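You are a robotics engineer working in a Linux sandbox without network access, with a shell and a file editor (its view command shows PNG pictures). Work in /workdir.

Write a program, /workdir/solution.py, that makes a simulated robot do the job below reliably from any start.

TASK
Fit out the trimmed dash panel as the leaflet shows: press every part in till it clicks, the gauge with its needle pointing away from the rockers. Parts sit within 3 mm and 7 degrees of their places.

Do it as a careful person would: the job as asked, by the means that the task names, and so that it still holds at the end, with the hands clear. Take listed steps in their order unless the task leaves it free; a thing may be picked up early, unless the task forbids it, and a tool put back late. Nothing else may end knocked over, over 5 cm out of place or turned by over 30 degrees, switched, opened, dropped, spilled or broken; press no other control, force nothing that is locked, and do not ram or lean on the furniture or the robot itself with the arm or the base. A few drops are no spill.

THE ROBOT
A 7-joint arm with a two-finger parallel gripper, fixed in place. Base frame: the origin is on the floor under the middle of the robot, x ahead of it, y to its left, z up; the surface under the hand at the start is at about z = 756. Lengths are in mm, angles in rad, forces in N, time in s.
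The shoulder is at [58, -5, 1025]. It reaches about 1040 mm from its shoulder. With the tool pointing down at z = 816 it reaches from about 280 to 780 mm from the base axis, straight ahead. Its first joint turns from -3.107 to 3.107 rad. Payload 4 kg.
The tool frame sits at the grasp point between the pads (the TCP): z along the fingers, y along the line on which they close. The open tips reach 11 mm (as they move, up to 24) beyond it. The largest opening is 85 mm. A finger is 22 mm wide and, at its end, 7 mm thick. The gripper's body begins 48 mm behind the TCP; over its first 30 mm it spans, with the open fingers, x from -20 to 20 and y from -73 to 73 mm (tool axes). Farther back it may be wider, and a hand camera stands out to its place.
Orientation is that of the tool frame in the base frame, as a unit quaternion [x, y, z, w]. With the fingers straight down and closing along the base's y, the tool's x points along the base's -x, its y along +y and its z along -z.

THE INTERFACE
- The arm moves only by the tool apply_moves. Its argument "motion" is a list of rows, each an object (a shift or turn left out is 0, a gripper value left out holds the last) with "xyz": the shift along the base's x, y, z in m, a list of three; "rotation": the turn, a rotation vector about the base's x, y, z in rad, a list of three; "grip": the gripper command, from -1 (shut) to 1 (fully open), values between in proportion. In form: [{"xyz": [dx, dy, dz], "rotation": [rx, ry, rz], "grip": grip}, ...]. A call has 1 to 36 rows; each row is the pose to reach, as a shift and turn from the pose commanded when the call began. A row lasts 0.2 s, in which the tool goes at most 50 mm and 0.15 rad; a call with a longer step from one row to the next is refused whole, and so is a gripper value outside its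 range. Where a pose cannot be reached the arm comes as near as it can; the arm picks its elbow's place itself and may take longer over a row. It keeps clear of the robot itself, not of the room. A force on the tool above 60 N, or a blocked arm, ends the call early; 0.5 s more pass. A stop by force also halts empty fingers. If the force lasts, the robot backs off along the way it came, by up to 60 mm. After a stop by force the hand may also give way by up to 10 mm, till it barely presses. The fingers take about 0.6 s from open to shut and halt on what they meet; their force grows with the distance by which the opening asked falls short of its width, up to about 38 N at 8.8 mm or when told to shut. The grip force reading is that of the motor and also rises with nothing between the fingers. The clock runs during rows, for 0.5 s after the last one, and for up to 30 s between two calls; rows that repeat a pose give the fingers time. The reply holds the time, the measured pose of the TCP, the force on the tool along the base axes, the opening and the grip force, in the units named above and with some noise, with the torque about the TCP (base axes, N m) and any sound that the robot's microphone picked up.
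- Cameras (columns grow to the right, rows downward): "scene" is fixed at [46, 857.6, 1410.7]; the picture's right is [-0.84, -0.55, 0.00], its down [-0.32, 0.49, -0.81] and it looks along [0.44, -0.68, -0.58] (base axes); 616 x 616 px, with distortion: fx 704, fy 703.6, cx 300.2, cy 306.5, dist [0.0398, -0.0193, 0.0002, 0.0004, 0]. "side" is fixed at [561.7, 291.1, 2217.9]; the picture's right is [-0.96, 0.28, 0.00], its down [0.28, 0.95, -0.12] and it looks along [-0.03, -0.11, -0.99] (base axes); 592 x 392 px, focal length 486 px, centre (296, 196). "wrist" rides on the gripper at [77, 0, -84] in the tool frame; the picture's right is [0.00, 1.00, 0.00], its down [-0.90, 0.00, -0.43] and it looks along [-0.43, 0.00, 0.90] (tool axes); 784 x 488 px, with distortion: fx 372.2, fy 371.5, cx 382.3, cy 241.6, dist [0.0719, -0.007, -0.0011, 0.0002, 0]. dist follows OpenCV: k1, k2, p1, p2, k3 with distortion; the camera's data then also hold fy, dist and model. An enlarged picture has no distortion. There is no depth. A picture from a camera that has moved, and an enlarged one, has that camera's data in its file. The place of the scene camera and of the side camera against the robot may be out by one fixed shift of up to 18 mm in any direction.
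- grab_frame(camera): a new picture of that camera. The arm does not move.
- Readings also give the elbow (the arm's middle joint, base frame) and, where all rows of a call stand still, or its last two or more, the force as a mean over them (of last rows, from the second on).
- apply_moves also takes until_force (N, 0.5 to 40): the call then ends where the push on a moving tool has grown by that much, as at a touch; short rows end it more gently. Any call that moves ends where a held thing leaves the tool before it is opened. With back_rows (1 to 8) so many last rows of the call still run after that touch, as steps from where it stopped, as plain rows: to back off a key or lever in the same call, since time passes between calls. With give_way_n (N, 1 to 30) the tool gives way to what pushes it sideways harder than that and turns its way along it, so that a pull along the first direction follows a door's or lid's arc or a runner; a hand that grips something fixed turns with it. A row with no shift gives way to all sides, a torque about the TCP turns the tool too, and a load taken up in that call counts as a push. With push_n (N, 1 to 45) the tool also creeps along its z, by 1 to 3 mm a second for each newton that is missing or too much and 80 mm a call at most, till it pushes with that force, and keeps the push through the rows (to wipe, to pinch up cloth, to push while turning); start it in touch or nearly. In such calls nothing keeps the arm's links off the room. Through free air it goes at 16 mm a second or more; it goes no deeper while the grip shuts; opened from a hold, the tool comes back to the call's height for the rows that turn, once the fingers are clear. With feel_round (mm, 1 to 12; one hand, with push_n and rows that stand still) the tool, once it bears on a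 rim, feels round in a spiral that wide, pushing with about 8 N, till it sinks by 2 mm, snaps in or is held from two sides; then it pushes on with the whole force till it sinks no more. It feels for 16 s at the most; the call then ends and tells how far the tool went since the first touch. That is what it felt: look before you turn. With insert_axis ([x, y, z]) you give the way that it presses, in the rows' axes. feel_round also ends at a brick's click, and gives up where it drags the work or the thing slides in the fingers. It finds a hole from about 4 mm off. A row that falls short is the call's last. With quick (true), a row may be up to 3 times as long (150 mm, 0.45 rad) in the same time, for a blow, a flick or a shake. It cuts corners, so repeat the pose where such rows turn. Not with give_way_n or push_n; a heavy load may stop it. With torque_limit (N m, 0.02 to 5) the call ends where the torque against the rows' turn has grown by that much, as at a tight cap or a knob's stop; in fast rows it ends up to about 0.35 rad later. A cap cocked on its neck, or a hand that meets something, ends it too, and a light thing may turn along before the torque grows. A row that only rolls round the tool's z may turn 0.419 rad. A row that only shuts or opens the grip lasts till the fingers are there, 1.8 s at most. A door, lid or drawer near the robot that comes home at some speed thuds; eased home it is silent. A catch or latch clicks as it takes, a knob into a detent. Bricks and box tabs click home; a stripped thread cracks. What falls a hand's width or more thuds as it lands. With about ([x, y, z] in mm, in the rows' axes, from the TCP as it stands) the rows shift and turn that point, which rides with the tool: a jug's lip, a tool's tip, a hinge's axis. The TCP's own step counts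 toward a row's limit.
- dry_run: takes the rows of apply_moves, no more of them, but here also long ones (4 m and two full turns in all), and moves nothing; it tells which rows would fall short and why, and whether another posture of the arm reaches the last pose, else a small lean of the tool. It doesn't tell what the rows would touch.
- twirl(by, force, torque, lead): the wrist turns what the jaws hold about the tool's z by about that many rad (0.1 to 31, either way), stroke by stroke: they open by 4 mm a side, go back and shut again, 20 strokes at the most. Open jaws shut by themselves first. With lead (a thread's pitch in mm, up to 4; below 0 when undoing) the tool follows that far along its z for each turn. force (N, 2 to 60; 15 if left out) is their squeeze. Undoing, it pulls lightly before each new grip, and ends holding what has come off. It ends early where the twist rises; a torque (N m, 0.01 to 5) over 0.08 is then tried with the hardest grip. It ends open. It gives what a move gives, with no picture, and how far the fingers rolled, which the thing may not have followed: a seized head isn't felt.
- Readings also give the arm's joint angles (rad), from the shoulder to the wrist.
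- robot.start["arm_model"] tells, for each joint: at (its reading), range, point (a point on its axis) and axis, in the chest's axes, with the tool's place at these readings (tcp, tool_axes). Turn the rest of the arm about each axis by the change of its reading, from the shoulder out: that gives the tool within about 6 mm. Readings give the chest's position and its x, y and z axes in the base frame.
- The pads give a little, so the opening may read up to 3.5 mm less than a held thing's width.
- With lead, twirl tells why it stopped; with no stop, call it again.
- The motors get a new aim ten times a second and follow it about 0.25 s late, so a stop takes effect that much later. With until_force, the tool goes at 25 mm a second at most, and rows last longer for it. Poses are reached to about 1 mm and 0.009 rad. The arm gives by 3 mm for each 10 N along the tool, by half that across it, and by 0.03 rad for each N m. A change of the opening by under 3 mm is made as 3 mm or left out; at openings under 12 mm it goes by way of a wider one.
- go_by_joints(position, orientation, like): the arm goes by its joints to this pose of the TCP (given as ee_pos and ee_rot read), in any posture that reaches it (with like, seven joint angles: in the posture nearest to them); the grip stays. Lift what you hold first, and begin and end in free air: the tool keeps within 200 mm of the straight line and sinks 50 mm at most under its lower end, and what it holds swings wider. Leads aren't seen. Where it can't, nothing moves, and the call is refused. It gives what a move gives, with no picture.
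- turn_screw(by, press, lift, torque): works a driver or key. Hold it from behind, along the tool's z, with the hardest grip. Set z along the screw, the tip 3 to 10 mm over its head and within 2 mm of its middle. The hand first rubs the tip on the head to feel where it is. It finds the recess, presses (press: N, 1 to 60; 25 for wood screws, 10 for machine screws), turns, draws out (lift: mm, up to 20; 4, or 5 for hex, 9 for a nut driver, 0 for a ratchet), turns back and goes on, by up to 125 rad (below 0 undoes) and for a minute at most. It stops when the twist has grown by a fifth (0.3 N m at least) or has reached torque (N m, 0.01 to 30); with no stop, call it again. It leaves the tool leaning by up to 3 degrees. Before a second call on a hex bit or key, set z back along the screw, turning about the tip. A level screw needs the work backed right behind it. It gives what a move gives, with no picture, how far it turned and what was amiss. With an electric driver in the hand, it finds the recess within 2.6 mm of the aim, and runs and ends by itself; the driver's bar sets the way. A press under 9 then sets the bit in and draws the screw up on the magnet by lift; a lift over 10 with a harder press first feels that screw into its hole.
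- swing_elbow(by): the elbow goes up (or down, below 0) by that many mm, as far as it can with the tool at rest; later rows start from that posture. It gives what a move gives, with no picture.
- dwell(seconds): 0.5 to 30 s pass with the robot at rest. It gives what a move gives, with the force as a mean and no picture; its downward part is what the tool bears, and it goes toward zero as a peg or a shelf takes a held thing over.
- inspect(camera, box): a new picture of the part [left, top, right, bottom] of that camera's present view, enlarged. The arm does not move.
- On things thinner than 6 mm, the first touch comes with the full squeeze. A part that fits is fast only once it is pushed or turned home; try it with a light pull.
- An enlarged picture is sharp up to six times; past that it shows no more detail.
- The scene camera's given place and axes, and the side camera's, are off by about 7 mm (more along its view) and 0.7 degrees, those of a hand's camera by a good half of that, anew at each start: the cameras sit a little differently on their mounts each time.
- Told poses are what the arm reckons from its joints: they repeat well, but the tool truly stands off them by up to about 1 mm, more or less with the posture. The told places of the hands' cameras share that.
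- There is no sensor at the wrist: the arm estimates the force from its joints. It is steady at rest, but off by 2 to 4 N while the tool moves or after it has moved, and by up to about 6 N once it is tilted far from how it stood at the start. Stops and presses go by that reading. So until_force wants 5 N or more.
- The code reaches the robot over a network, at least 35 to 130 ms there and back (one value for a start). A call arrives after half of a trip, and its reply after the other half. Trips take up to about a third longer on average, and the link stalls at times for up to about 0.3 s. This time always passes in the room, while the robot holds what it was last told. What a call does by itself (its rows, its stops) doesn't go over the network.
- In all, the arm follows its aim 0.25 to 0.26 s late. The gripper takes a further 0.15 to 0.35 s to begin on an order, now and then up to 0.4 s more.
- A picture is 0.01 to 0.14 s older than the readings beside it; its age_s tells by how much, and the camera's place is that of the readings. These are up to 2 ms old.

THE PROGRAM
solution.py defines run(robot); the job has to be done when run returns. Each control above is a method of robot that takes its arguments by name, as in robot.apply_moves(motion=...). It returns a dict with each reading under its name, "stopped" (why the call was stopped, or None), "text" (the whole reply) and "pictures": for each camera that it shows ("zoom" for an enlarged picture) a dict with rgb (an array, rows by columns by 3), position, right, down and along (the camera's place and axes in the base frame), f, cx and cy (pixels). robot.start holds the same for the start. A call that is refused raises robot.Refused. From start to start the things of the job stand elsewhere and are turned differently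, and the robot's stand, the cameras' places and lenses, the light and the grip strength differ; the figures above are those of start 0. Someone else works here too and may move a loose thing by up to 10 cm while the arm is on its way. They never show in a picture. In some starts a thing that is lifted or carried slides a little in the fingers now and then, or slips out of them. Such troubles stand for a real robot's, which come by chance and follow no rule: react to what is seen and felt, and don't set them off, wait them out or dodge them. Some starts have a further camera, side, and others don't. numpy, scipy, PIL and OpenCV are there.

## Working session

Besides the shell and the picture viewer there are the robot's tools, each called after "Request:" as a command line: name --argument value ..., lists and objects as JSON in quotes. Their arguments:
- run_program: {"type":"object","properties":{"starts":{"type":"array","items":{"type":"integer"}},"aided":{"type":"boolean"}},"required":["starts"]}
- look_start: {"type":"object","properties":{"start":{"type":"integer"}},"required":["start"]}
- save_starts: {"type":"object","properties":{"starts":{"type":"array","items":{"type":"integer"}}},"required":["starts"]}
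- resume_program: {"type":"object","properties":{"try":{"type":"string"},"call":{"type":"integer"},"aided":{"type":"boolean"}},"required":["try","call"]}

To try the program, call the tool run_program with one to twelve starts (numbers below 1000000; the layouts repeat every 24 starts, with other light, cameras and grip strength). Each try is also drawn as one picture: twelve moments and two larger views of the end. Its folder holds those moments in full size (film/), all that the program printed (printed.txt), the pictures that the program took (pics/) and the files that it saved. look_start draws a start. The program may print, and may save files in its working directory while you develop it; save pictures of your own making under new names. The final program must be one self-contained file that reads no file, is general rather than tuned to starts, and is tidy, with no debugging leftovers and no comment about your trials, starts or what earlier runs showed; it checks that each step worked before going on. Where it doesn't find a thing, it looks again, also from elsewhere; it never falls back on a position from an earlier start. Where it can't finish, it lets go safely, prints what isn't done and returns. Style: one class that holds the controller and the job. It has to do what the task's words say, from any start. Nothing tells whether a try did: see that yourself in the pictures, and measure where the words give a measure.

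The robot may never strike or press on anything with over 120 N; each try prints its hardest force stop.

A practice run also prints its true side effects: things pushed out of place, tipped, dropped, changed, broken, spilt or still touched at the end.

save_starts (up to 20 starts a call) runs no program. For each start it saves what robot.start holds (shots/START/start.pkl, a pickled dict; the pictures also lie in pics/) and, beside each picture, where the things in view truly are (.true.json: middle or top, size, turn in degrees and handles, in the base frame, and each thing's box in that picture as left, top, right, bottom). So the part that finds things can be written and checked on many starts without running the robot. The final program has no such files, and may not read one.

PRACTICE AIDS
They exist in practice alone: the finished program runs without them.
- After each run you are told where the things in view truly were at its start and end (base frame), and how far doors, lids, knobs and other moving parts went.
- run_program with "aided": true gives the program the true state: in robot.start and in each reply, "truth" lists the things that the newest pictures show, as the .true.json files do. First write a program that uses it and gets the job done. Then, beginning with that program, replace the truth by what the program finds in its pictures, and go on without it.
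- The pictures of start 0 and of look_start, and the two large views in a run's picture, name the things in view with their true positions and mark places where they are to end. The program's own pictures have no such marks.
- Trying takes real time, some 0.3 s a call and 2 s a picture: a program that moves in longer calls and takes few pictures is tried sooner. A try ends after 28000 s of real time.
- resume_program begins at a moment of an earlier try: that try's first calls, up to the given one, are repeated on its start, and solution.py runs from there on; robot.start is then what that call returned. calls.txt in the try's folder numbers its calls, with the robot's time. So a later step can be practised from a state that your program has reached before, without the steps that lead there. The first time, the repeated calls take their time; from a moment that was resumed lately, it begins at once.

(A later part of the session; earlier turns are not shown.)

```bash
cd /workdir && ls && wc -l src/*.py && cat build.py && cat src/p1.py
```

```text
a1.py
a2.py
a3.py
an1.py
ba0.py
build.py
c1.py
c2.py
col.py
core.py
dv.py
ed.py
ev.py
lg.py
lib0.py
meas.py
mont.py
pics
refine.py
rp.py
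runs
shots
solution.py
src
start0
t1.py
t2.py
t3.py
t4.py
t5.py
t6.py
tmp
vis0.py
   23 src/dev.py
  333 src/p1.py
  254 src/p2.py
  212 src/p3.py
  229 src/p5.py
  451 src/p6.py
    7 src/x1.py
   47 src/x2.py
 1556 total
import sys,glob
parts=sorted(glob.glob('/workdir/src/p[0-9].py'))
src=''.join(open(p).read() for p in parts)
open('/workdir/core.py','w').write(src)
extra=''.join('\n\n'+open(f'/workdir/src/{n}.py').read() for n in sys.argv[1:])
open('/workdir/solution.py','w').write(src+extra)
"""Fit out the dash panel: find each part, carry it to its hole and press it in till it clicks.

Lengths are in mm, angles in rad, forces in N. A pose is a 4 x 4 matrix. The panel's frame lies in
the middle of its face, x along the rows of holes and y from the rockers toward the vents. A part's
frame lies in the foot of its stem, z toward its head, y along a rocker or the gauge's needle.
"""
import re
from types import SimpleNamespace

import cv2
import numpy as np
from numpy.linalg import inv, norm
from scipy.ndimage import maximum_filter1d
from scipy.optimize import least_squares
from scipy.spatial.transform import Rotation

# ---------------------------------------------------------------- the kit

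COLOURS = {'red': -57, 'yellow': -19, 'green': 19, 'blue': 57}

# The leaflet's steps in their order: the part and its place on the panel.
STEPS = [('vent', -98, 40), ('vent', 98, 40), ('gauge', 0, 45),
         *[(f'{colour} lens', x, -8) for colour, x in COLOURS.items()],
         *[(f'{colour} rocker', x, -58) for colour, x in COLOURS.items()],
         ('horn', -108, -18), ('port', 108, -18), ('grommet', -105, -63), ('grommet', 105, -63),
         *[('clip', x, y) for y in (78, -78) for x in (-143, 143)]]

# Each part's section from foot to top: radius (or half sizes), height, and the paint up to there.
SECTIONS = {
    'vent': [(23, 0, 'black'), (24, 1, 'black'), (24, 18, 'black'), (29, 18, 'black'),
             (29, 26, 'black'), (27.1, 28, 'black'), (21.5, 28, 'black'), (20.1, 27.2, 'black'),
             (18.5, 27.2, 'grey'), (15.1, 27.2, 'black'), (13.5, 27.2, 'grey'), (10.1, 27.2, 'black'),
             (8.5, 27.2, 'grey'), (3.3, 27.2, 'black'), (0, 27.2, 'grey')],
    'gauge': [(20, 0, 'black'), (21, 1, 'black'), (21, 22.8, 'black'), (26, 22.8, 'chrome'),
              (26, 29, 'chrome'), (24.5, 30.6, 'chrome'), (22.1, 31, 'chrome'), (2.6, 31, 'white'),
              (0, 31, 'black')],
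    'horn': [(10, 0, 'black'), (11, 1, 'black'), (11, 17, 'black'), (15, 17, 'chrome'),
             (15, 23, 'chrome'), (14, 24, 'chrome'), (10.5, 24, 'chrome'), (10.5, 27.7, 'orange'),
             (9, 29, 'orange'), (0, 29, 'orange')],
    'port': [(11.5, 0, 'chrome'), (12.5, 1, 'chrome'), (12.5, 18, 'chrome'), (16, 18, 'white'),
             (16, 26, 'white'), (15, 26.6, 'white'), (10.4, 27, 'white'), (0, 27, 'chrome')],
    'grommet': [(9, 0, 'black'), (10, 1, 'black'), (10, 10, 'black'), (14, 10, 'black'),
                (14, 16, 'black'), (12, 18, 'black'), (5, 18, 'black'), (0, 18, 'chrome')],
    'clip': [(2.5, 0, 'white'), (3.5, 1, 'white'), (3.5, 14, 'white'), (8, 14, 'white'),
             (8, 20.3, 'white'), (6.5, 22, 'white'), (0, 22, 'white')],
    **{f'{colour} lens': [(5, 0, 'black'), (6, 1, 'black'), (6, 14, 'black'), (9, 14, 'chrome'),
                          (9, 21.4, 'chrome'), (7.4, 22, 'chrome'), (7.3, 24.6, colour),
                          (4.5, 26, colour), (0, 26.5, colour)]
       for colour in COLOURS},
    **{f'{colour} rocker': [((8, 14.5), 0, 'black'), ((9, 15.5), 1, 'black'), ((9, 15.5), 18, 'black'),
                            ((11, 18), 18, 'black'), ((11, 18), 23.5, 'black'), ((10.7, 17.5), 24, 'black'),
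                            ((8, 14), 24, 'black'), ((8, 14), 29.4, colour), ((7, 14), 30, colour),
                            (0, 30, colour)]
       for colour in COLOURS}}
STEM, HEAD = 3, 5       # the rings of a shape at which the stem and the head's wall end
ROCKER_SAG = 2.0        # of the middle of its cap
HOLE_PLAY = 0.3
SHEET = 2.7

# How each paint looks against the table (see tones_of): its range of brightness, the ends of its
# line of tints, and how far a tint strays from the line.
PAINTS = {'table': [(-1.0, 0.3, (0.03, -0.03), (-0.06, 0.06), 0.045), (0.1, 0.4, (0, 0), (-0.1, 0.11), 0.04)],
          'jig': [(-4, 0.5, (0.05, 0), (0.18, -0.1), 0.07)],
          'black': [(-4, -0.1, (-0.15, 0.15), (-0.21, 0.22), 0.05), (-4, -0.75, (-0.2, 0.2), (0.1, -0.1), 0.3)],
          'grey': [(-0.25, 0.62, (-0.14, 0.13), (-0.21, 0.23), 0.045)],
          'white': [(0.45, 3, (-0.13, 0.11), (-0.21, 0.21), 0.05), (0, 0.5, (-0.1, 0.08), (-0.17, 0.16), 0.04)],
          'red': [(-4, 3, (0.25, 0.18), (1.3, 0.03), 0.1)],
          'orange': [(-4, 3, (0.3, -0.33), (0.52, -0.85), 0.1), (0.5, 3, (-0.03, 0.02), (0.2, -0.25), 0.05)],
          'yellow': [(-4, 3, (-0.1, -0.35), (0.05, -1.6), 0.1)],
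          'green': [(-4, 3, (-0.47, 0), (-1.2, -0.43), 0.11)],
          'blue': [(-4, 3, (-0.4, 0.45), (-0.9, 1.1), 0.11)],
          'chrome': []}
PANEL_TONE = (0.52, -0.19, 0.2)

# The bench in the panel's frame: middle, half sizes, top and the paints that the thing shows.
TABLE_DEPTH = 50
TABLE = (0, 135, 645, 346, -TABLE_DEPTH)
JIG_PAINTS = ('table', 'jig', 'orange', 'yellow', 'black', 'grey', 'white')
FIXTURES = [(313, -115, 92, 16, -34, ('table', 'black', 'grey', 'white')),
            (-311, -115, 90, 16, -34, ('table', 'black', 'grey', 'white')),
            (0, 0, 178, 113, -38, JIG_PAINTS),
            (0, 0, 96, 110, -24, JIG_PAINTS), (0, 0, 175, 50, -24, JIG_PAINTS),
            (0, 0, 160, 95, 0, JIG_PAINTS)]
LEAFLET_WIDTH, LEAFLET_DEPTH, LEAFLET_HEIGHT = 421, 150, 258
USUAL_PANEL_HEIGHT = 790
SURVEY = [(330, -70), (330, 170), (0, 10), (-330, 170), (-330, -70)]
FAR_SURVEY = [(-480, 20), (-400, 320), (0, 160), (400, 320), (480, 20), (0, -150)]

# ---------------------------------------------------------------- the robot

UPPER_ARM, FOREARM, WRIST_TO_TCP = 420.8, 314.3, 309.5
CAMERA_PLACE = np.array([76.9, 0, -84.7])
CAMERA_PITCH = 0.445
FULL_OPENING = 85.0
PUSH_STIFFNESS = 1.6    # N for each mm by which the tool is sent past a stop
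UP = np.array([0.0, 0.0, 1.0])


# ---------------------------------------------------------------- poses

def pose(axes=np.eye(3), position=(0, 0, 0)):
    """The pose, or the array of poses, with these axes at this position."""
    axes, position = np.asarray(axes), np.asarray(position)
    result = np.zeros(np.broadcast_shapes(axes.shape[:-2], position.shape[:-1]) + (4, 4))
    result[..., :3, :3], result[..., :3, 3], result[..., 3, 3] = axes, position, 1
    return result


def turn(vector):
    return Rotation.from_rotvec(vector).as_matrix()


def turn_between(first, second):
    """The rotation vector, in base axes, that takes the first pose's axes to the second's."""
    return Rotation.from_matrix(second[..., :3, :3] @ first[:3, :3].T).as_rotvec()


def level(position, yaw=0.0):
    return pose(turn(np.multiply.outer(yaw, UP)), position)


def shifted(frame, shift):
    return pose(frame[..., :3, :3], frame[..., :3, 3] + shift)


def carry(frame, points):
    """Points given in a frame, seen from outside it."""
    return np.asarray(points) @ np.swapaxes(frame[..., :3, :3], -1, -2) + (
        frame[..., None, :3, 3] if frame.ndim > 2 else frame[:3, 3])


def wrap(angle, period=2 * np.pi):
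    return (angle + period / 2) % period - period / 2


def yaw_of(frame):
    return np.arctan2(frame[..., 1, 0], frame[..., 0, 0])


def unit(vectors):
    return vectors / np.maximum(norm(vectors, axis=-1, keepdims=True), 1e-9)


def grid(*ranges):
    """All combinations of the values given, one to a row."""
    return np.stack(np.meshgrid(*ranges, indexing='ij'), -1).reshape(-1, len(ranges)).astype(float)


# ---------------------------------------------------------------- arm and hand

def tool_axes(heading, lean):
    """Tool axes with the camera's side toward heading; lean swings the fingers toward that side."""
    heading, lean = np.broadcast_arrays(heading, lean)
    ahead = np.stack([np.cos(heading), np.sin(heading), 0 * heading], -1)
    cos, sin = np.cos(lean)[..., None], np.sin(lean)[..., None]
    return np.stack([cos * ahead + sin * UP, np.cross(ahead, UP), sin * ahead - cos * UP], -1)


def tool_angles(tool):
    """Heading and lean of a tool pose."""
    return np.arctan2(tool[..., 0, 1], -tool[..., 1, 1]), np.arctan2(tool[..., 2, 0], -tool[..., 2, 2])


def arm_joints(tools, shoulder, slack=0.0):
    """Elbow-up joint angles for an array of tool poses, and whether each is comfortably in reach."""
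    wrist = tools[:, :3, 3] - WRIST_TO_TCP * tools[:, :3, 2] - shoulder
    bend = (norm(wrist, axis=1) ** 2 - UPPER_ARM ** 2 - FOREARM ** 2) / (2 * UPPER_ARM * FOREARM)
    elbow = np.arccos(np.clip(bend, -1, 1))
    base = np.arctan2(wrist[:, 1], wrist[:, 0])
    lift = (np.arctan2(norm(wrist[:, :2], axis=1), wrist[:, 2])
            - np.arctan2(FOREARM * np.sin(elbow), UPPER_ARM + FOREARM * np.cos(elbow)))
    forearm = Rotation.from_euler('ZY', np.c_[base, lift + elbow]).as_matrix()
    hand = np.swapaxes(forearm, 1, 2) @ tools[:, :3, :3] * [-1, -1, 1]
    twist = -np.arctan2(hand[:, 1, 2], hand[:, 0, 2])
    pitch = np.arccos(np.clip(hand[:, 2, 2], -1, 1))
    roll = -np.arctan2(hand[:, 2, 1], -hand[:, 2, 0])
    joints = np.c_[base, lift, 0 * base, elbow, twist, pitch, roll]
    lowest = np.array([-2.8, -2.0, -1, 0.35, -1.9, 0.27, -2.8]) - slack
    highest = np.array([2.8, 2.0, 1, 2.38, 1.9, 1.9, 2.8]) + slack
    return joints, ((joints > lowest) & (joints < highest)).all(1)


def tip_depth(opening):
    """How far the fingertips reach beyond the TCP: they swing on an arc."""
    return np.sqrt(57.49 ** 2 - (opening / 2 - 5.65) ** 2) - 33


def finger_pieces(opening):
    """Corners of the convex pieces of both fingers, in the tool's frame."""
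    side, tip = opening / 2, tip_depth(opening)
    pieces = [grid((-11, 11), (side, side + 7), (tip, tip - 38)),
              grid((-7, 7), (side + 7, side + 14), (tip - 5, tip - 38)),
              np.r_[grid((-19, 19), (side - 2, side + 14), [tip - 36]),
                    grid((-19, 19), [min(side, 20)], [-55]), grid((-10, 10), [73], [-55])]]
    return pieces + [piece * [1, -1, 1] for piece in pieces]


def hand_points(opening):
    """Points on the outside of the hand, in the tool's frame."""
    side, tip = opening / 2, tip_depth(opening)
    half = np.r_[grid(np.linspace(-11, 11, 5), (side, side + 7), tip - np.array([0, 8, 18])),
                 grid((-7, 0, 7), [side + 14], tip - np.array([5, 14, 24])),
                 grid((-19, 0, 19), (side, side + 22), [tip - 36]),
                 grid((-20, 0, 20), np.linspace(0, 73, 5), [-48]),
                 grid((64, 77, 90, 103), (0, 14), (-78, -110)),
                 grid((45, 85), (26, 52), (-125, -160)),
                 grid((-59, -47, -35), (0, 17), (-80, -125))]
    angle, depth = grid(np.arange(8) * np.pi / 4, (-85, -125, -170, -220, -280, -350)).T
    return np.r_[half, half * [1, -1, 1], np.c_[46 * np.cos(angle), 46 * np.sin(angle), depth]]


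# ---------------------------------------------------------------- obstacles

def block(frame, x, y, half_x, half_y, top, rounding=0.0, slope=0.0):
    """An obstacle solid from the floor up to its top, given in a level frame; it may rise along y."""
    return [*carry(frame, (x, y, top)), yaw_of(frame), half_x, half_y, rounding, slope]


def block_distances(points, blocks):
    """How far each point lies beside each block, and how far above it."""
    x, y, top, yaw, half_x, half_y, rounding, slope = np.asarray(blocks, np.float32).T
    points = np.asarray(points, np.float32)[..., None]
    dx, dy = points[..., 0, :] - x, points[..., 1, :] - y
    along, across = dx * np.cos(yaw) + dy * np.sin(yaw), dy * np.cos(yaw) - dx * np.sin(yaw)
    dx, dy = abs(along) - half_x, abs(across) - half_y
    beside = np.hypot(np.maximum(dx, 0), np.maximum(dy, 0)) + np.minimum(np.maximum(dx, dy), 0)
    return beside - rounding, (points[..., 2, :] - top - slope * across) / np.hypot(1, slope)


def ray_hits(eye, rays, obstacle, floor, margin):
    """Whether rays from an eye meet a block, a margin larger, above the floor."""
    x, y, top, yaw, half_x, half_y, _, slope = obstacle
    frame = level((x, y, top), yaw)
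    normals = np.array([(1, 0, 0), (-1, 0, 0), (0, 1, 0), (0, -1, 0), (0, -slope, 1), (0, 0, -1)])
    limits = np.array([half_x, half_x, half_y, half_y, 0, top - floor - margin]) + margin
    enter, leave = np.zeros(rays.shape[:-1], np.float32), np.full(rays.shape[:-1], 1e9, np.float32)
    for normal, room in zip(normals @ frame[:3, :3].T, limits - normals @ carry(inv(frame), eye)):
        rate = rays @ normal.astype(np.float32) + 1e-9
        enter = np.where(rate < 0, np.maximum(enter, room / rate), enter)
        leave = np.where(rate > 0, np.minimum(leave, room / rate), leave)
    return enter < leave


def bench_blocks(panel):
    """The table first, then the things fixed on it."""
    return [block(panel, 0, 0, 2000, 2000, -TABLE_DEPTH)] + [block(panel, *row[:5]) for row in FIXTURES]


def leaflet_blocks(foot, half_width):
    """The leaflet on its stand, from a frame in the middle of its bottom edge."""
    half_depth, slope = LEAFLET_DEPTH / 2, LEAFLET_HEIGHT / LEAFLET_DEPTH
    return [block(foot, 0, half_depth, half_width, half_depth, LEAFLET_HEIGHT / 2, slope=slope),
            block(foot, 0, 3 * half_depth, half_width, half_depth, LEAFLET_HEIGHT / 2, slope=-slope)]


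def clearance(tools, points, blocks):
    """The least distance from the points, carried by each tool pose, to any block."""
    return np.maximum(*block_distances(carry(tools, points), blocks)).min(axis=(-1, -2))


# ---------------------------------------------------------------- shapes

def outline(halves, square):
    """Corners of a level section with these half sizes."""
    if square:
        return np.array([(1, 0), (1, 1), (0, 1), (-1, 1), (-1, 0), (-1, -1), (0, -1), (1, -1)]) * halves
    angles = np.arange(40) * np.pi / 20
    return np.c_[np.cos(angles), np.sin(angles)] * halves


def sample_lines(starts, ends, spacing):
    """Points along straight lines: their line's number, the points, the length each stands for."""
    lengths = norm(ends - starts, axis=1)
    counts = np.ceil(lengths / spacing).astype(int)
    line = np.repeat(np.arange(len(counts)), counts)
    share = np.concatenate([(np.arange(count) + 0.5) / count for count in counts if count])
    return line, starts[line] + share[:, None] * (ends - starts)[line], lengths[line] / counts[line]


def make_shape(kind):
    """A part's mesh of rings, and points along all its edges with the faces on either side."""
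    section, square = [(0, 0, None)] + SECTIONS[kind], 'rocker' in kind
    halves = np.array([np.broadcast_to(row[0], 2) for row in section], float)
    heights = np.array([row[1] for row in section], float)
    paints = np.array([row[2] for row in section[1:]])
    rings = np.array([np.insert(outline(half, square), 2, z, axis=1) for half, z in zip(halves, heights)])
    if square:
        rings[-3:, :, 2] -= ROCKER_SAG * (rings[-3:, :, 1] == 0)
    following = np.roll(rings, -1, axis=1)
    normals = unit(np.cross(following[1:] - rings[:-1], rings[1:] - following[:-1]))
    faces = np.arange(normals[..., 0].size).reshape(normals.shape[:2])
    starts = np.r_[rings[1:-1], rings[:-1]].reshape(-1, 3)
    ends = np.r_[following[1:-1], rings[1:]].reshape(-1, 3)
    sides = np.c_[np.r_[faces[:-1], faces].ravel(), np.r_[faces[1:], np.roll(faces, 1, 1)].ravel()]
    line, points, lengths = sample_lines(starts, ends, 2.5)
    sides = sides[line]
    return SimpleNamespace(
        kind=kind, square=square, halves=halves, heights=heights, paints=paints, rings=rings,
        corners=rings.reshape(-1, 3), stem_length=heights[STEM], height=heights.max(),
        waist=np.array([0, 0, (heights[STEM] + heights[HEAD]) / 2]),
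        points=points, tangents=unit(ends - starts)[line], lengths=lengths,
        normals=normals.reshape(-1, 3)[sides], sides=paints[sides // faces.shape[1]])


SHAPES = {kind: make_shape(kind) for kind in SECTIONS}


def inside(shape, points):
    """Whether points, given in a part's frame, lie within the part."""
    x, y, z = np.moveaxis(points, -1, 0)
    heights = np.minimum(shape.heights, shape.heights[-1] - ROCKER_SAG * shape.square)
    half_x, half_y = (np.interp(z, heights, half, left=0, right=0) - 0.1 for half in shape.halves.T)
    return (abs(x) < half_x) & (abs(y) < half_y) if shape.square else np.hypot(x, y) < half_x


def waist_of(part):
    """The middle of a part's head."""
    return carry(part.pose, SHAPES[part.kind].waist)


def part_block(part):
    """The obstacle that a part makes."""
    shape = SHAPES[part.kind]
    corners = carry(part.pose, shape.corners)
    if abs(part.pose[2, 2]) > 0.95 and not shape.square:
        middle = waist_of(part)
        return block(level(middle), 0, 0, 0, 0, corners[:, 2].max() - middle[2], shape.halves[HEAD, 0])
    axis = part.pose[:3, 0 if abs(part.pose[2, 2]) > 0.95 else 2]
    frame = level(part.pose[:3, 3], np.arctan2(axis[1], axis[0]))
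    corners = carry(inv(frame), corners)
    low, high = corners.min(0), corners.max(0)
    return block(frame, *(low + high)[:2] / 2, *(high - low)[:2] / 2, high[2])
```

```bash
cd /workdir && cat src/p2.py
```

```text
# ---------------------------------------------------------------- pictures

def make_view(picture, camera=None):
    """A picture with its camera's model; the pose is the one told unless another is given."""
    if camera is None:
        axes = np.column_stack([picture['right'], picture['down'], picture['along']])
        camera = pose(Rotation.from_matrix(axes).as_matrix(), picture['position'])
    return SimpleNamespace(
        camera=camera, rgb=picture['rgb'].astype(np.float32),
        size=np.array(picture['rgb'].shape[1::-1]), cover=np.zeros(picture['rgb'].shape[:2], np.uint8),
        focal=np.array([picture['f'], picture.get('fy', picture['f'])]),
        centre=np.array([picture['cx'], picture['cy']]), lens=picture.get('dist', np.zeros(5)))


def distort(view, flat):
    k1, k2, p1, p2, k3 = view.lens
    x, y = flat[..., 0], flat[..., 1]
    square = np.minimum(x * x + y * y, 3.0)
    gain = 1 + square * (k1 + square * (k2 + square * k3))
    return np.stack([x * gain + 2 * p1 * x * y + p2 * (square + 2 * x * x),
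                     y * gain + p1 * (square + 2 * y * y) + 2 * p2 * x * y], -1)


def project(view, points):
    """The pixels at which points are seen."""
    local = carry(inv(view.camera), points)
    flat = local[..., :2] / np.maximum(local[..., 2:], 1.0)
    return distort(view, flat) * view.focal + view.centre


def rays_of(view, pixels):
    flat = wanted = (np.asarray(pixels) - view.centre) / view.focal
    for _ in range(6):
        flat = flat + 0.9 * (wanted - distort(view, flat))
    return np.insert(flat, 2, 1, axis=-1) @ view.camera[:3, :3].T


def at_height(view, rays, height):
    """The points at which rays from the camera come down to this height."""
    return view.camera[:3, 3] + rays * (height - view.camera[2, 3]) / np.minimum(rays[..., 2:], -0.05)


def scale_at(view, point):
    """Pixels to a mm at a point."""
    return view.focal[0] / max(carry(inv(view.camera), point)[2], 1.0)


def sample(image, pixels, outside=0.0):
    """An image's values at a two-dimensional array of pixels."""
    return cv2.remap(image, pixels.astype(np.float32), None, cv2.INTER_LINEAR,
                     borderMode=cv2.BORDER_CONSTANT, borderValue=[outside] * 4)


def in_sight(view, points):
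    """Whether points lie within the picture and are not covered."""
    return sample(view.cover, project(view, points)[None], outside=255)[0] == 0


def fill(image, pixels, value, margin=0):
    """Paint the convex hull of some pixels, widened by a margin."""
    hull = cv2.convexHull(np.round(np.clip(pixels.reshape(-1, 2), -4e3, 4e3) * 8).astype(np.int32))
    cv2.fillConvexPoly(image, hull, value, shift=3)
    if margin:
        cv2.polylines(image, [hull], True, value, 2 * int(np.ceil(margin)), shift=3)


def cover_part(view, shape, frame):
    """Mark what a part hides."""
    rings = project(view, carry(frame, shape.rings))
    for piece in (rings[:STEM + 1], rings[STEM + 1:]):
        fill(view.cover, piece, 255, scale_at(view, frame[:3, 3]))


def plan_points(frame, half_x, half_y, step):
    """A raster of points in a frame's level plane, with rows along its x."""
    y, x = np.mgrid[-(half_y // step):half_y // step + 1, -(half_x // step):half_x // step + 1] * step
    return carry(frame, np.dstack([x, y, 0 * x]))


def best_match(image, points, templates):
    """Score, point and key of the best match of any of the templates in a plan view."""
    matches = []
    for key, template in templates:
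        scores = cv2.filter2D(image, -1, template.astype(np.float32), borderType=cv2.BORDER_REPLICATE)
        matches.append((scores.max(), points.reshape(-1, 3)[scores.argmax()], key))
    return max(matches, key=lambda match: match[0])


# ---------------------------------------------------------------- fitting edges

def part_edges(shape, eye):
    """The edges of a part that show from an eye in its frame: points, tangents and weights."""
    sight = eye - shape.points
    facing = np.einsum('nsk,nk->ns', shape.normals, sight) > 0
    crease = np.einsum('nk,nk->n', shape.normals[:, 0], shape.normals[:, 1]) < 0.9
    border = shape.sides[:, 0] != shape.sides[:, 1]
    rim = facing[:, 0] != facing[:, 1]
    shown = np.flatnonzero(rim | facing.all(1) & (crease | border))
    rays = shape.points[shown, None] + unit(sight[shown, None]) * np.arange(1, 40, 1.5)[:, None]
    shown = shown[~inside(shape, rays).any(1)]
    weights = shape.lengths * np.where(rim | border, 1.0, 0.5)
    return shape.points[shown], shape.tangents[shown], weights[shown]


def hole_corners(step):
    kind, *place = step
    corners = outline(SHAPES[kind].halves[STEM] + HOLE_PLAY, SHAPES[kind].square) + place
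    return np.insert(corners, 2, 0, axis=1)


def hole_edges(steps, eye):
    """The edges of the holes for these steps that show from an eye in the panel's frame."""
    edges = []
    for corners in map(hole_corners, steps):
        ends = np.roll(corners, -1, axis=0)
        line, points, lengths = sample_lines(corners, ends, 3.0)
        tangents = unit(ends - corners)[line]
        far = np.sum(np.cross(UP, tangents) * (eye - points), axis=1) > 0
        edges += [(points, tangents, lengths * np.where(far, 0.3, 1)),
                  (points[far] - SHEET * UP, tangents[far], lengths[far])]
    return [np.concatenate(column) for column in zip(*edges)]


def edge_profiles(view, pixels, normals, reach, step):
    """How marked an edge is at each offset along the normals; only the ridges are kept."""
    offsets = np.arange(-int(reach / step) - 2, int(reach / step) + 3) * step
    lines = pixels[:, None] + offsets[:, None] * normals[:, None]
    aside = normals[:, None, ::-1] * [-1, 1] * max(1.0, 1.5 * step)
    rgb = sum(sample(view.rgb, lines + k * aside, np.nan) for k in (-1, 0, 1)) / 3
    change = np.nan_to_num(norm(rgb[:, 4:] + rgb[:, 3:-1] - rgb[:, 1:-3] - rgb[:, :-4], axis=2))
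    faint = 0.2 * np.nan_to_num(rgb[:, 2:-2].mean(2)) + 3
    ridges = (change == maximum_filter1d(change, 5, axis=1)) * change ** 2 / (change ** 2 + faint ** 2)
    return offsets[2:-2], ridges


def search_edges(offsets, ridges, weights, slopes, settled, tolerance):
    """The change within the freedoms that lays the most edges on ridges: a narrowing random search."""
    random = np.random.default_rng(0)
    rows = np.arange(len(ridges))
    tries = random.normal(0, 1.2, (3000, slopes.shape[1])) - settled
    tries[0] = 0
    for width, spread in ((2.5, 0.25), (1.5, 0.08), (1.0, 0)):
        bell = np.exp(-0.5 * ((offsets[:, None] - offsets) / (width * tolerance)) ** 2)
        near = np.minimum(ridges @ bell, maximum_filter1d(ridges, 1 + 2 * int(
            width * tolerance / (offsets[1] - offsets[0]) * 1.5), axis=1))
        index = np.round((tries @ slopes.T - offsets[0]) / (offsets[1] - offsets[0])).astype(int)
        scores = near[rows, index.clip(0, len(offsets) - 1)] @ weights
        best = tries[np.argsort(0.006 * ((tries + settled) ** 2).sum(1) - scores)[:80]]
        tries = np.r_[best, np.repeat(best, 20, 0) + random.normal(0, spread, (1600, best.shape[1]))]
    return best[0]


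def fit_edges(view, frame, edges, freedoms, pivot=(0, 0, 0), covered=True):
    """Move a model till its edges lie on the picture's; returns its pose and the share that does.

    edges(eye) gives the model's edges. Each freedom is a shift and a turn about the pivot, in base
    axes and as large as is likely.
    """
    start, freedoms = frame, np.array(freedoms, float)
    middle = carry(frame, pivot)
    settled, share = np.zeros(len(freedoms)), 0.0
    for stage in range(4):
        points, tangents, weights = edges(carry(inv(frame), view.camera[:3, 3]))
        points, tangents = carry(frame, points), tangents @ frame[:3, :3].T
        if covered:
            seen = in_sight(view, points)
            points, tangents, weights = points[seen], tangents[seen], weights[seen]
        if len(points) < 12:
            return start, 0.0
        pixels, weights = project(view, points), weights / weights.sum()
        normals = unit(project(view, points + 0.1 * tangents) - pixels)[:, ::-1] * [-1, 1]
        moves = freedoms[:, None, :3] + np.cross(freedoms[:, None, 3:], points - carry(frame, pivot))
        slopes = 100 * ((project(view, points + moves / 100) - pixels) * normals).sum(2).T
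        tolerance = max(0.8, 0.22 * scale_at(view, points.mean(0)))
        reach = 5 * tolerance + (3, 1, 0, 0)[stage] * norm(slopes, axis=1).max()
        offsets, ridges = edge_profiles(view, pixels, normals, reach, 0.55 * tolerance)
        change = np.zeros(len(freedoms))
        if stage < 2:
            change = search_edges(offsets, ridges, weights, slopes, settled, tolerance)
        for _ in range(8):
            pull = ridges * np.exp(-0.5 * ((offsets - (slopes @ change)[:, None]) / tolerance) ** 2)
            found = pull @ offsets / (pull.sum(1) + 1e-9)
            trust = 25 * weights * np.minimum(pull.sum(1), 1) / tolerance ** 2
            change = np.linalg.solve(slopes.T * trust @ slopes + np.eye(len(change)),
                                     slopes.T @ (trust * found) - settled)
        settled, share = settled + change, weights @ np.minimum(pull.sum(1), 1)
        move = settled @ freedoms
        frame = pose(turn(move[3:]), middle + move[:3]) @ shifted(start, -middle)
    return frame, share


def fit_part(view, shape, frame, freedoms, covered=True):
    return fit_edges(view, frame, lambda eye: part_edges(shape, eye), freedoms, shape.waist, covered)


def fit_holes(view, panel, steps, freedoms):
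    return fit_edges(view, panel, lambda eye: hole_edges(steps, eye), freedoms)


def shift_along(axis, size):
    return np.r_[np.multiply(axis, size), 0, 0, 0]


def turn_about(axis, size):
    return np.r_[0, 0, 0, np.multiply(axis, size)]


# ---------------------------------------------------------------- finding the panel

def panel_template(yaw, step):
    """A plan view of the panel: a pale face with dark holes and a dark surround."""
    points = plan_points(level((0, 0, 0), -yaw), 200, 200, step)
    x, y = abs(points[..., 0]), abs(points[..., 1])
    face, holes = (x < 160) & (y < 95), np.zeros(x.shape, bool)
    for kind, *place in STEPS:
        holes |= inside(SHAPES[kind], points - (*place, -5))
    surround = (x < 172) & (y < 107) & ~face
    return sum(weight * region / region.sum()
               for weight, region in ((1, face & ~holes), (-0.7, holes), (-0.3, surround)))


def match_panel(view, middle, reach, yaws, step):
    """Score and pose of the best match of the panel within reach of a point."""
    points = plan_points(level(middle), reach + 200, reach + 200, step)
    pixels = project(view, points)
    image, seen = np.log(sample(view.rgb[..., 2], pixels) + 12), sample(view.cover, pixels, 255) == 0
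    if not seen.any():
        return 0.0, level(middle)
    image[~seen] = image[seen].mean()
    score, point, yaw = best_match(image, points, ((yaw, panel_template(yaw, step)) for yaw in yaws))
    return score, level(point, yaw)


def solve_mount(sightings, panel, mount, height=None):
    """The panel's pose and the camera's pose on the hand that agree with all sightings of the panel."""
    holes = np.array([(x, y, 0) for _, x, y in STEPS])

    def poses(values):
        return (level(panel[:3, 3] + values[:3], yaw_of(panel) + values[3] / 100),
                mount @ pose(turn(values[7:] / 300), values[4:7]))

    def errors(values):
        true_panel, true_mount = poses(values)
        terms = [values[4:] / 5, [] if height is None else [10 * (true_panel[2, 3] - height)]]
        for view, seen_panel in sightings:
            seen = holes[in_sight(view, carry(seen_panel, holes))]
            measured = carry(inv(view.camera) @ seen_panel, seen)
            expected = carry(inv(view.tool @ true_mount) @ true_panel, seen)
            terms.append((expected * measured[:, 2:] / expected[:, 2:] - measured).ravel())
        return np.concatenate(terms)

    return poses(least_squares(errors, np.zeros(10)).x)
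```

```bash
cd /workdir && cat src/p3.py
```

```text
# ---------------------------------------------------------------- finding parts

def tones_of(rgb):
    """Brightness, redness and blueness, all as logarithms."""
    red, green, blue = np.moveaxis(np.log(rgb + 12), -1, 0)
    return np.stack([(red + green + blue) / 3, red - green, blue - green], -1)


def sketch(view, shape, frame, corner, step, size):
    """A small picture of a part that holds each cell's paint by its number, or -1."""
    cells = (project(view, carry(frame, shape.rings[:, ::1 if shape.square else 2])) - corner) / step
    bands = np.arange(len(shape.paints))
    from_above = carry(inv(frame), view.camera[:3, 3])[2] > shape.waist[2]
    image = np.full((3 * size, 3 * size), -1, np.int16)
    for band in bands if from_above else bands[::-1]:
        fill(image, 3 * cells[band:band + 2], list(PAINTS).index(shape.paints[band]))
    return image[::3, ::3]


def likeness(tones, paint):
    """How well tones, taken against the table's, agree with a paint: 0 to 1."""
    brightness, redness, blueness = np.moveaxis(tones, -1, 0)
    result = np.zeros(brightness.shape, np.float32)
    for darkest, brightest, first, last, spread in PAINTS[paint]:
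        red, blue = redness - first[0], blueness - first[1]
        run_red, run_blue = last[0] - first[0], last[1] - first[1]
        along = np.clip((red * run_red + blue * run_blue) / (run_red ** 2 + run_blue ** 2), 0, 1)
        tint = ((red - along * run_red) ** 2 + (blue - along * run_blue) ** 2) / spread ** 2
        light = (brightness - np.clip(brightness, darkest, brightest)) ** 2 / 0.1 ** 2
        result = np.maximum(result, np.exp(-0.5 * (tint + light)))
    return result


def weigh_paints(view, panel, leaflet):
    """Store in the view what the bare bench would show, and how far each pixel speaks for each paint."""
    pixels = np.dstack(np.meshgrid(*(np.arange(0.5, side, 2) for side in view.size)))
    rays, table = rays_of(view, pixels).astype(np.float32), panel[2, 3] - TABLE_DEPTH

    def within(obstacle):
        return block_distances(at_height(view, rays, obstacle[2]), [obstacle])[0][..., 0] < 0

    def meets(obstacle):
        return ray_hits(view.camera[:3, 3], rays, obstacle, table, 2.5)

    layers = [(True, table, ('table', 'black', 'grey')), (within(block(panel, *TABLE)), table, ('table',))]
    layers += [(meets(obstacle), table, tuple(PAINTS)) for obstacle in leaflet]
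    layers += [(meets(block(panel, *row[:5])), panel[2, 3] + row[4], row[5]) for row in FIXTURES]
    layers += [(within(block(panel, 0, 0, 140, 75, 0, 17)), panel[2, 3], ('grey',))]
    layers += [(False, panel[2, 3], ('table', 'jig', 'black', 'grey'))]
    backdrop = np.zeros(rays.shape[:2], np.uint8)
    for number, (region, _, _) in enumerate(layers):
        backdrop[region] = number
    backdrop = cv2.resize(backdrop, view.size.tolist(), interpolation=cv2.INTER_NEAREST)
    for step in STEPS:
        hole = project(view, carry(panel, hole_corners(step)))
        fill(backdrop, hole, len(layers) - 1, scale_at(view, panel[:3, 3]))
    tones, free = tones_of(cv2.GaussianBlur(view.rgb, (0, 0), 0.7)), view.cover == 0
    on_table, on_face = free & (backdrop == 1), free & (backdrop == len(layers) - 2)
    if on_table.sum() > 0.3 * on_face.sum():
        tones -= np.median(tones[on_table], 0)
    elif on_face.any():
        tones -= np.median(tones[on_face], 0) - PANEL_TONE
    likes = {paint: likeness(tones, paint) for paint in PAINTS}
    view.bare = np.choose(backdrop, [np.max([likes[paint] for paint in paints], 0) for _, _, paints in layers])
    view.evidence = {paint: free * (like - view.bare - 0.3 * (1 - np.maximum(like, view.bare)))
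                     for paint, like in likes.items() if paint not in ('table', 'jig', 'chrome')}
    view.support = np.array([height for _, height, _ in layers], np.float32)[backdrop]
    view.table_like, view.bench = likes['table'], bench_blocks(panel)


def support_under(view, ray):
    """The height of the lowest surface on which a part seen along this ray can stand."""
    tops = np.array(view.bench)[:, 2]
    for height in np.unique(tops):
        beside, above = block_distances(at_height(view, ray, height + np.arange(16, 70, 3)[:, None]), view.bench)
        if tops[beside[0] < 0].max(initial=0) == height and np.maximum(beside, above).min() > 0:
            return height
    return tops.min()


def match_leaflet(views, panel):
    """Score and pose of the leaflet's bottom edge: where the table ends behind the panel."""
    points = plan_points(panel @ level((0, 250, -TABLE_DEPTH)), 620, 150, 4)
    image = sum(sample((1 - 2 * view.table_like) * (view.cover == 0) * (view.support < panel[2, 3]),
                       project(view, points)) for view in views)
    templates = []
    for yaw in np.radians(np.arange(-21, 22, 1.5)):
        x, y, _ = np.moveaxis(plan_points(level((0, 0, 0), -yaw), 260, 130, 4), -1, 0)
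        sheet = (abs(x) < LEAFLET_WIDTH / 2) & (y > 0) & (y < 30)
        around = (abs(x) < LEAFLET_WIDTH / 2 + 30) & (abs(y) < 30) & ~sheet
        templates.append((yaw, sheet / sheet.sum() - around / around.sum()))
    score, point, yaw = best_match(np.pad(np.clip(image, -1, 1)[1:-1], ((1, 1), (0, 0))), points, templates)
    return score, level(point, yaw_of(panel) + yaw)


def rest_poses(shape, tipped):
    """The poses in which a part can rest on the plane z = 0, with its waist over the origin."""
    spins = np.radians(np.arange(0, 180, 15)) if shape.square else [0.0]
    turns = [turn(spin * UP) for spin in spins]
    if tipped:
        droop = 0.6 * (shape.halves[HEAD, 0] - shape.halves[STEM, 0]) / shape.stem_length
        turns += [axes @ turn([np.pi, 0, 0]) for axes in turns]
        turns += [turn(heading * UP) @ turn([0, np.pi / 2 - droop, 0]) @ turn(side * UP)
                  for heading in np.radians(np.arange(0, 360, 20))
                  for side in (0, np.pi / 2)[:1 + shape.square]]
    return [pose(axes, (*-(axes @ shape.waist)[:2], -(shape.corners @ axes[2]).min())) for axes in turns]


def explain_blob(view, blob, kinds, tipped):
    """Parts that could make a blob of pixels, the likeliest first."""
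    rows, columns = np.nonzero(blob)
    middle = np.array([columns.mean(), rows.mean()])
    support = support_under(view, rays_of(view, middle))
    place = at_height(view, rays_of(view, middle), support + 18)
    step = max(1.0, 1.2 * scale_at(view, place))
    cell = step / scale_at(view, place)
    half = int(max(np.ptp(rows), np.ptp(columns)) / 2 / step + 30 / cell)
    pixels = middle + step * np.dstack(np.meshgrid(*[np.arange(-half, half + 1)] * 2))
    evidence = {paint: sample(image, pixels) for paint, image in view.evidence.items()}
    free = (sample(view.cover, pixels, 255) == 0).astype(np.float32)
    near = cv2.dilate(sample(blob.astype(np.uint8), pixels), np.ones((9, 9))) > 0
    shown = {paint for paint, image in evidence.items() if np.sum(image[near] > 0.4) * cell ** 2 > 12}
    guesses = []
    for shape in (SHAPES[kind] for kind in kinds):
        reach = int(1.35 * norm(shape.corners - shape.waist, axis=1).max() / cell)
        for rest in rest_poses(shape, tipped):
            if shape.paints[-2] not in shown and (rest[2, 2] > -0.9 or not shown & set(shape.paints[:HEAD])):
                continue
            frame = shifted(rest, (*place[:2], support))
            waist = carry(frame, shape.waist)
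            image = sketch(view, shape, frame, project(view, waist) - reach * step, step, 2 * reach + 1)
            masks = {paint: (image == number).astype(np.float32) for number, paint in enumerate(PAINTS)
                     if paint in evidence and paint in shape.paints}
            scores = near * sum(cv2.filter2D(evidence[paint], -1, mask, borderType=cv2.BORDER_CONSTANT)
                                for paint, mask in masks.items())
            best, area = np.unravel_index(scores.argmax(), scores.shape), sum(masks.values())
            seen = cv2.filter2D(free, -1, area, borderType=cv2.BORDER_CONSTANT)[best]
            guesses.append(SimpleNamespace(
                kind=shape.kind, support=support, quality=scores[best] / max(seen, 1), seen=seen / area.sum(),
                score=scores[best] * cell ** 2 * (1 if rest[2, 2] > 0.9 else 0.93),
                pose=shifted(frame, at_height(view, rays_of(view, pixels[best]), waist[2]) - waist)))
    return sorted(guesses, key=lambda guess: -guess.score)


def find_parts(view, kinds, tipped):
    """The parts in a weighed view, upright or, if they may be tipped, in any pose."""
    strange = np.max(list(view.evidence.values()), 0) > 0.5
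    strange = cv2.morphologyEx(strange.astype(np.uint8), cv2.MORPH_OPEN, np.ones((3, 3)))
    parts = []
    for _ in range(40):
        count, labels = cv2.connectedComponents(cv2.dilate(strange, np.ones((7, 7))))
        sizes = np.bincount(labels[strange > 0], minlength=count)
        blob = (labels == sizes.argmax()) & (strange > 0)
        if sizes.max() < max(20, 25 * (view.focal[0] / (view.camera[2, 3] - view.support.min())) ** 2):
            break
        guesses = explain_blob(view, blob, kinds, tipped)
        if guesses and guesses[0].quality > 0.25 and guesses[0].score > 25:
            part = guesses[0]
            parts.append(part)
            corners = carry(part.pose, SHAPES[part.kind].corners)
            fill(strange, project(view, corners), 0, 3 * scale_at(view, corners[0]))
            part.blob = blob & (strange == 0)
            if strange[blob].sum() < 0.9 * sizes.max():
                continue
        strange[blob] = 0
    return parts


def loose_freedoms(shape, frame, shift, spin):
    """The ways in which a part can be off a pose at rest."""
    axis = frame[:3, 2]
    freedoms = [shift_along((1, 0, 0), shift), shift_along((0, 1, 0), shift), shift_along(UP, 0.3)]
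    if abs(axis[2]) < 0.9:
        return freedoms + [turn_about(UP, 1.4 * spin), turn_about(unit(np.cross(UP, axis)), spin)]
    return freedoms + [turn_about(UP, spin)] * shape.square


def settle(view, shape, frame, support):
    """A part's pose slid along the line of sight till it rests on its support."""
    sight = carry(frame, shape.waist) - view.camera[:3, 3]
    return shifted(frame, sight * (support - carry(frame, shape.corners)[:, 2].min()) / sight[2])


def measure_part(view, blob, kinds):
    """Of the parts that could make a blob, the one whose edges fit best, with its pose made exact."""
    guesses, fits = explain_blob(view, blob, kinds, True), []
    for guess in guesses:
        shape, axis = SHAPES[guess.kind], guess.pose[:3, 2]
        alike = [fit.pose[:3, 2] @ axis for fit in fits
                 if fit.kind == guess.kind and abs(fit.pose[2, 2] - axis[2]) < 0.5]
        if guess.score < 0.6 * guesses[0].score or len(alike) > 4 or np.sum(np.greater(alike, 0.97)) > shape.square:
            continue
        frame, guess.share = fit_part(view, shape, guess.pose, loose_freedoms(shape, guess.pose, 2, 0.12))
        guess.pose = with_needle(view, shape, settle(view, shape, frame, guess.support))
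        guess.sight = unit(carry(frame, shape.waist) - view.camera[:3, 3])
        guess.merit = guess.share + 0.5 * guess.score / guesses[0].score + 0.05 * (axis[2] > 0.9)
        fits.append(guess)
    return max(fits, key=lambda fit: fit.merit, default=None)


def with_needle(view, shape, frame):
    """A gauge's pose turned so that its y runs along the needle, where that shows."""
    if shape.kind != 'gauge' or carry(inv(frame), view.camera[:3, 3])[2] < shape.height + 10:
        return frame
    angles, radii = np.meshgrid(np.radians(np.arange(360)), np.arange(5, 15.0))
    dial = np.dstack([-radii * np.sin(angles), radii * np.cos(angles), 0 * radii + shape.height + 0.3])
    red, _, blue = np.moveaxis(sample(view.rgb, project(view, carry(frame, dial))), -1, 0)
    orange = (red - blue).mean(0)
    pull = np.maximum(orange - (orange.max() + np.median(orange)) / 2, 0) @ np.exp(1j * angles[0])
    return frame @ level((0, 0, 0), np.angle(pull))
```

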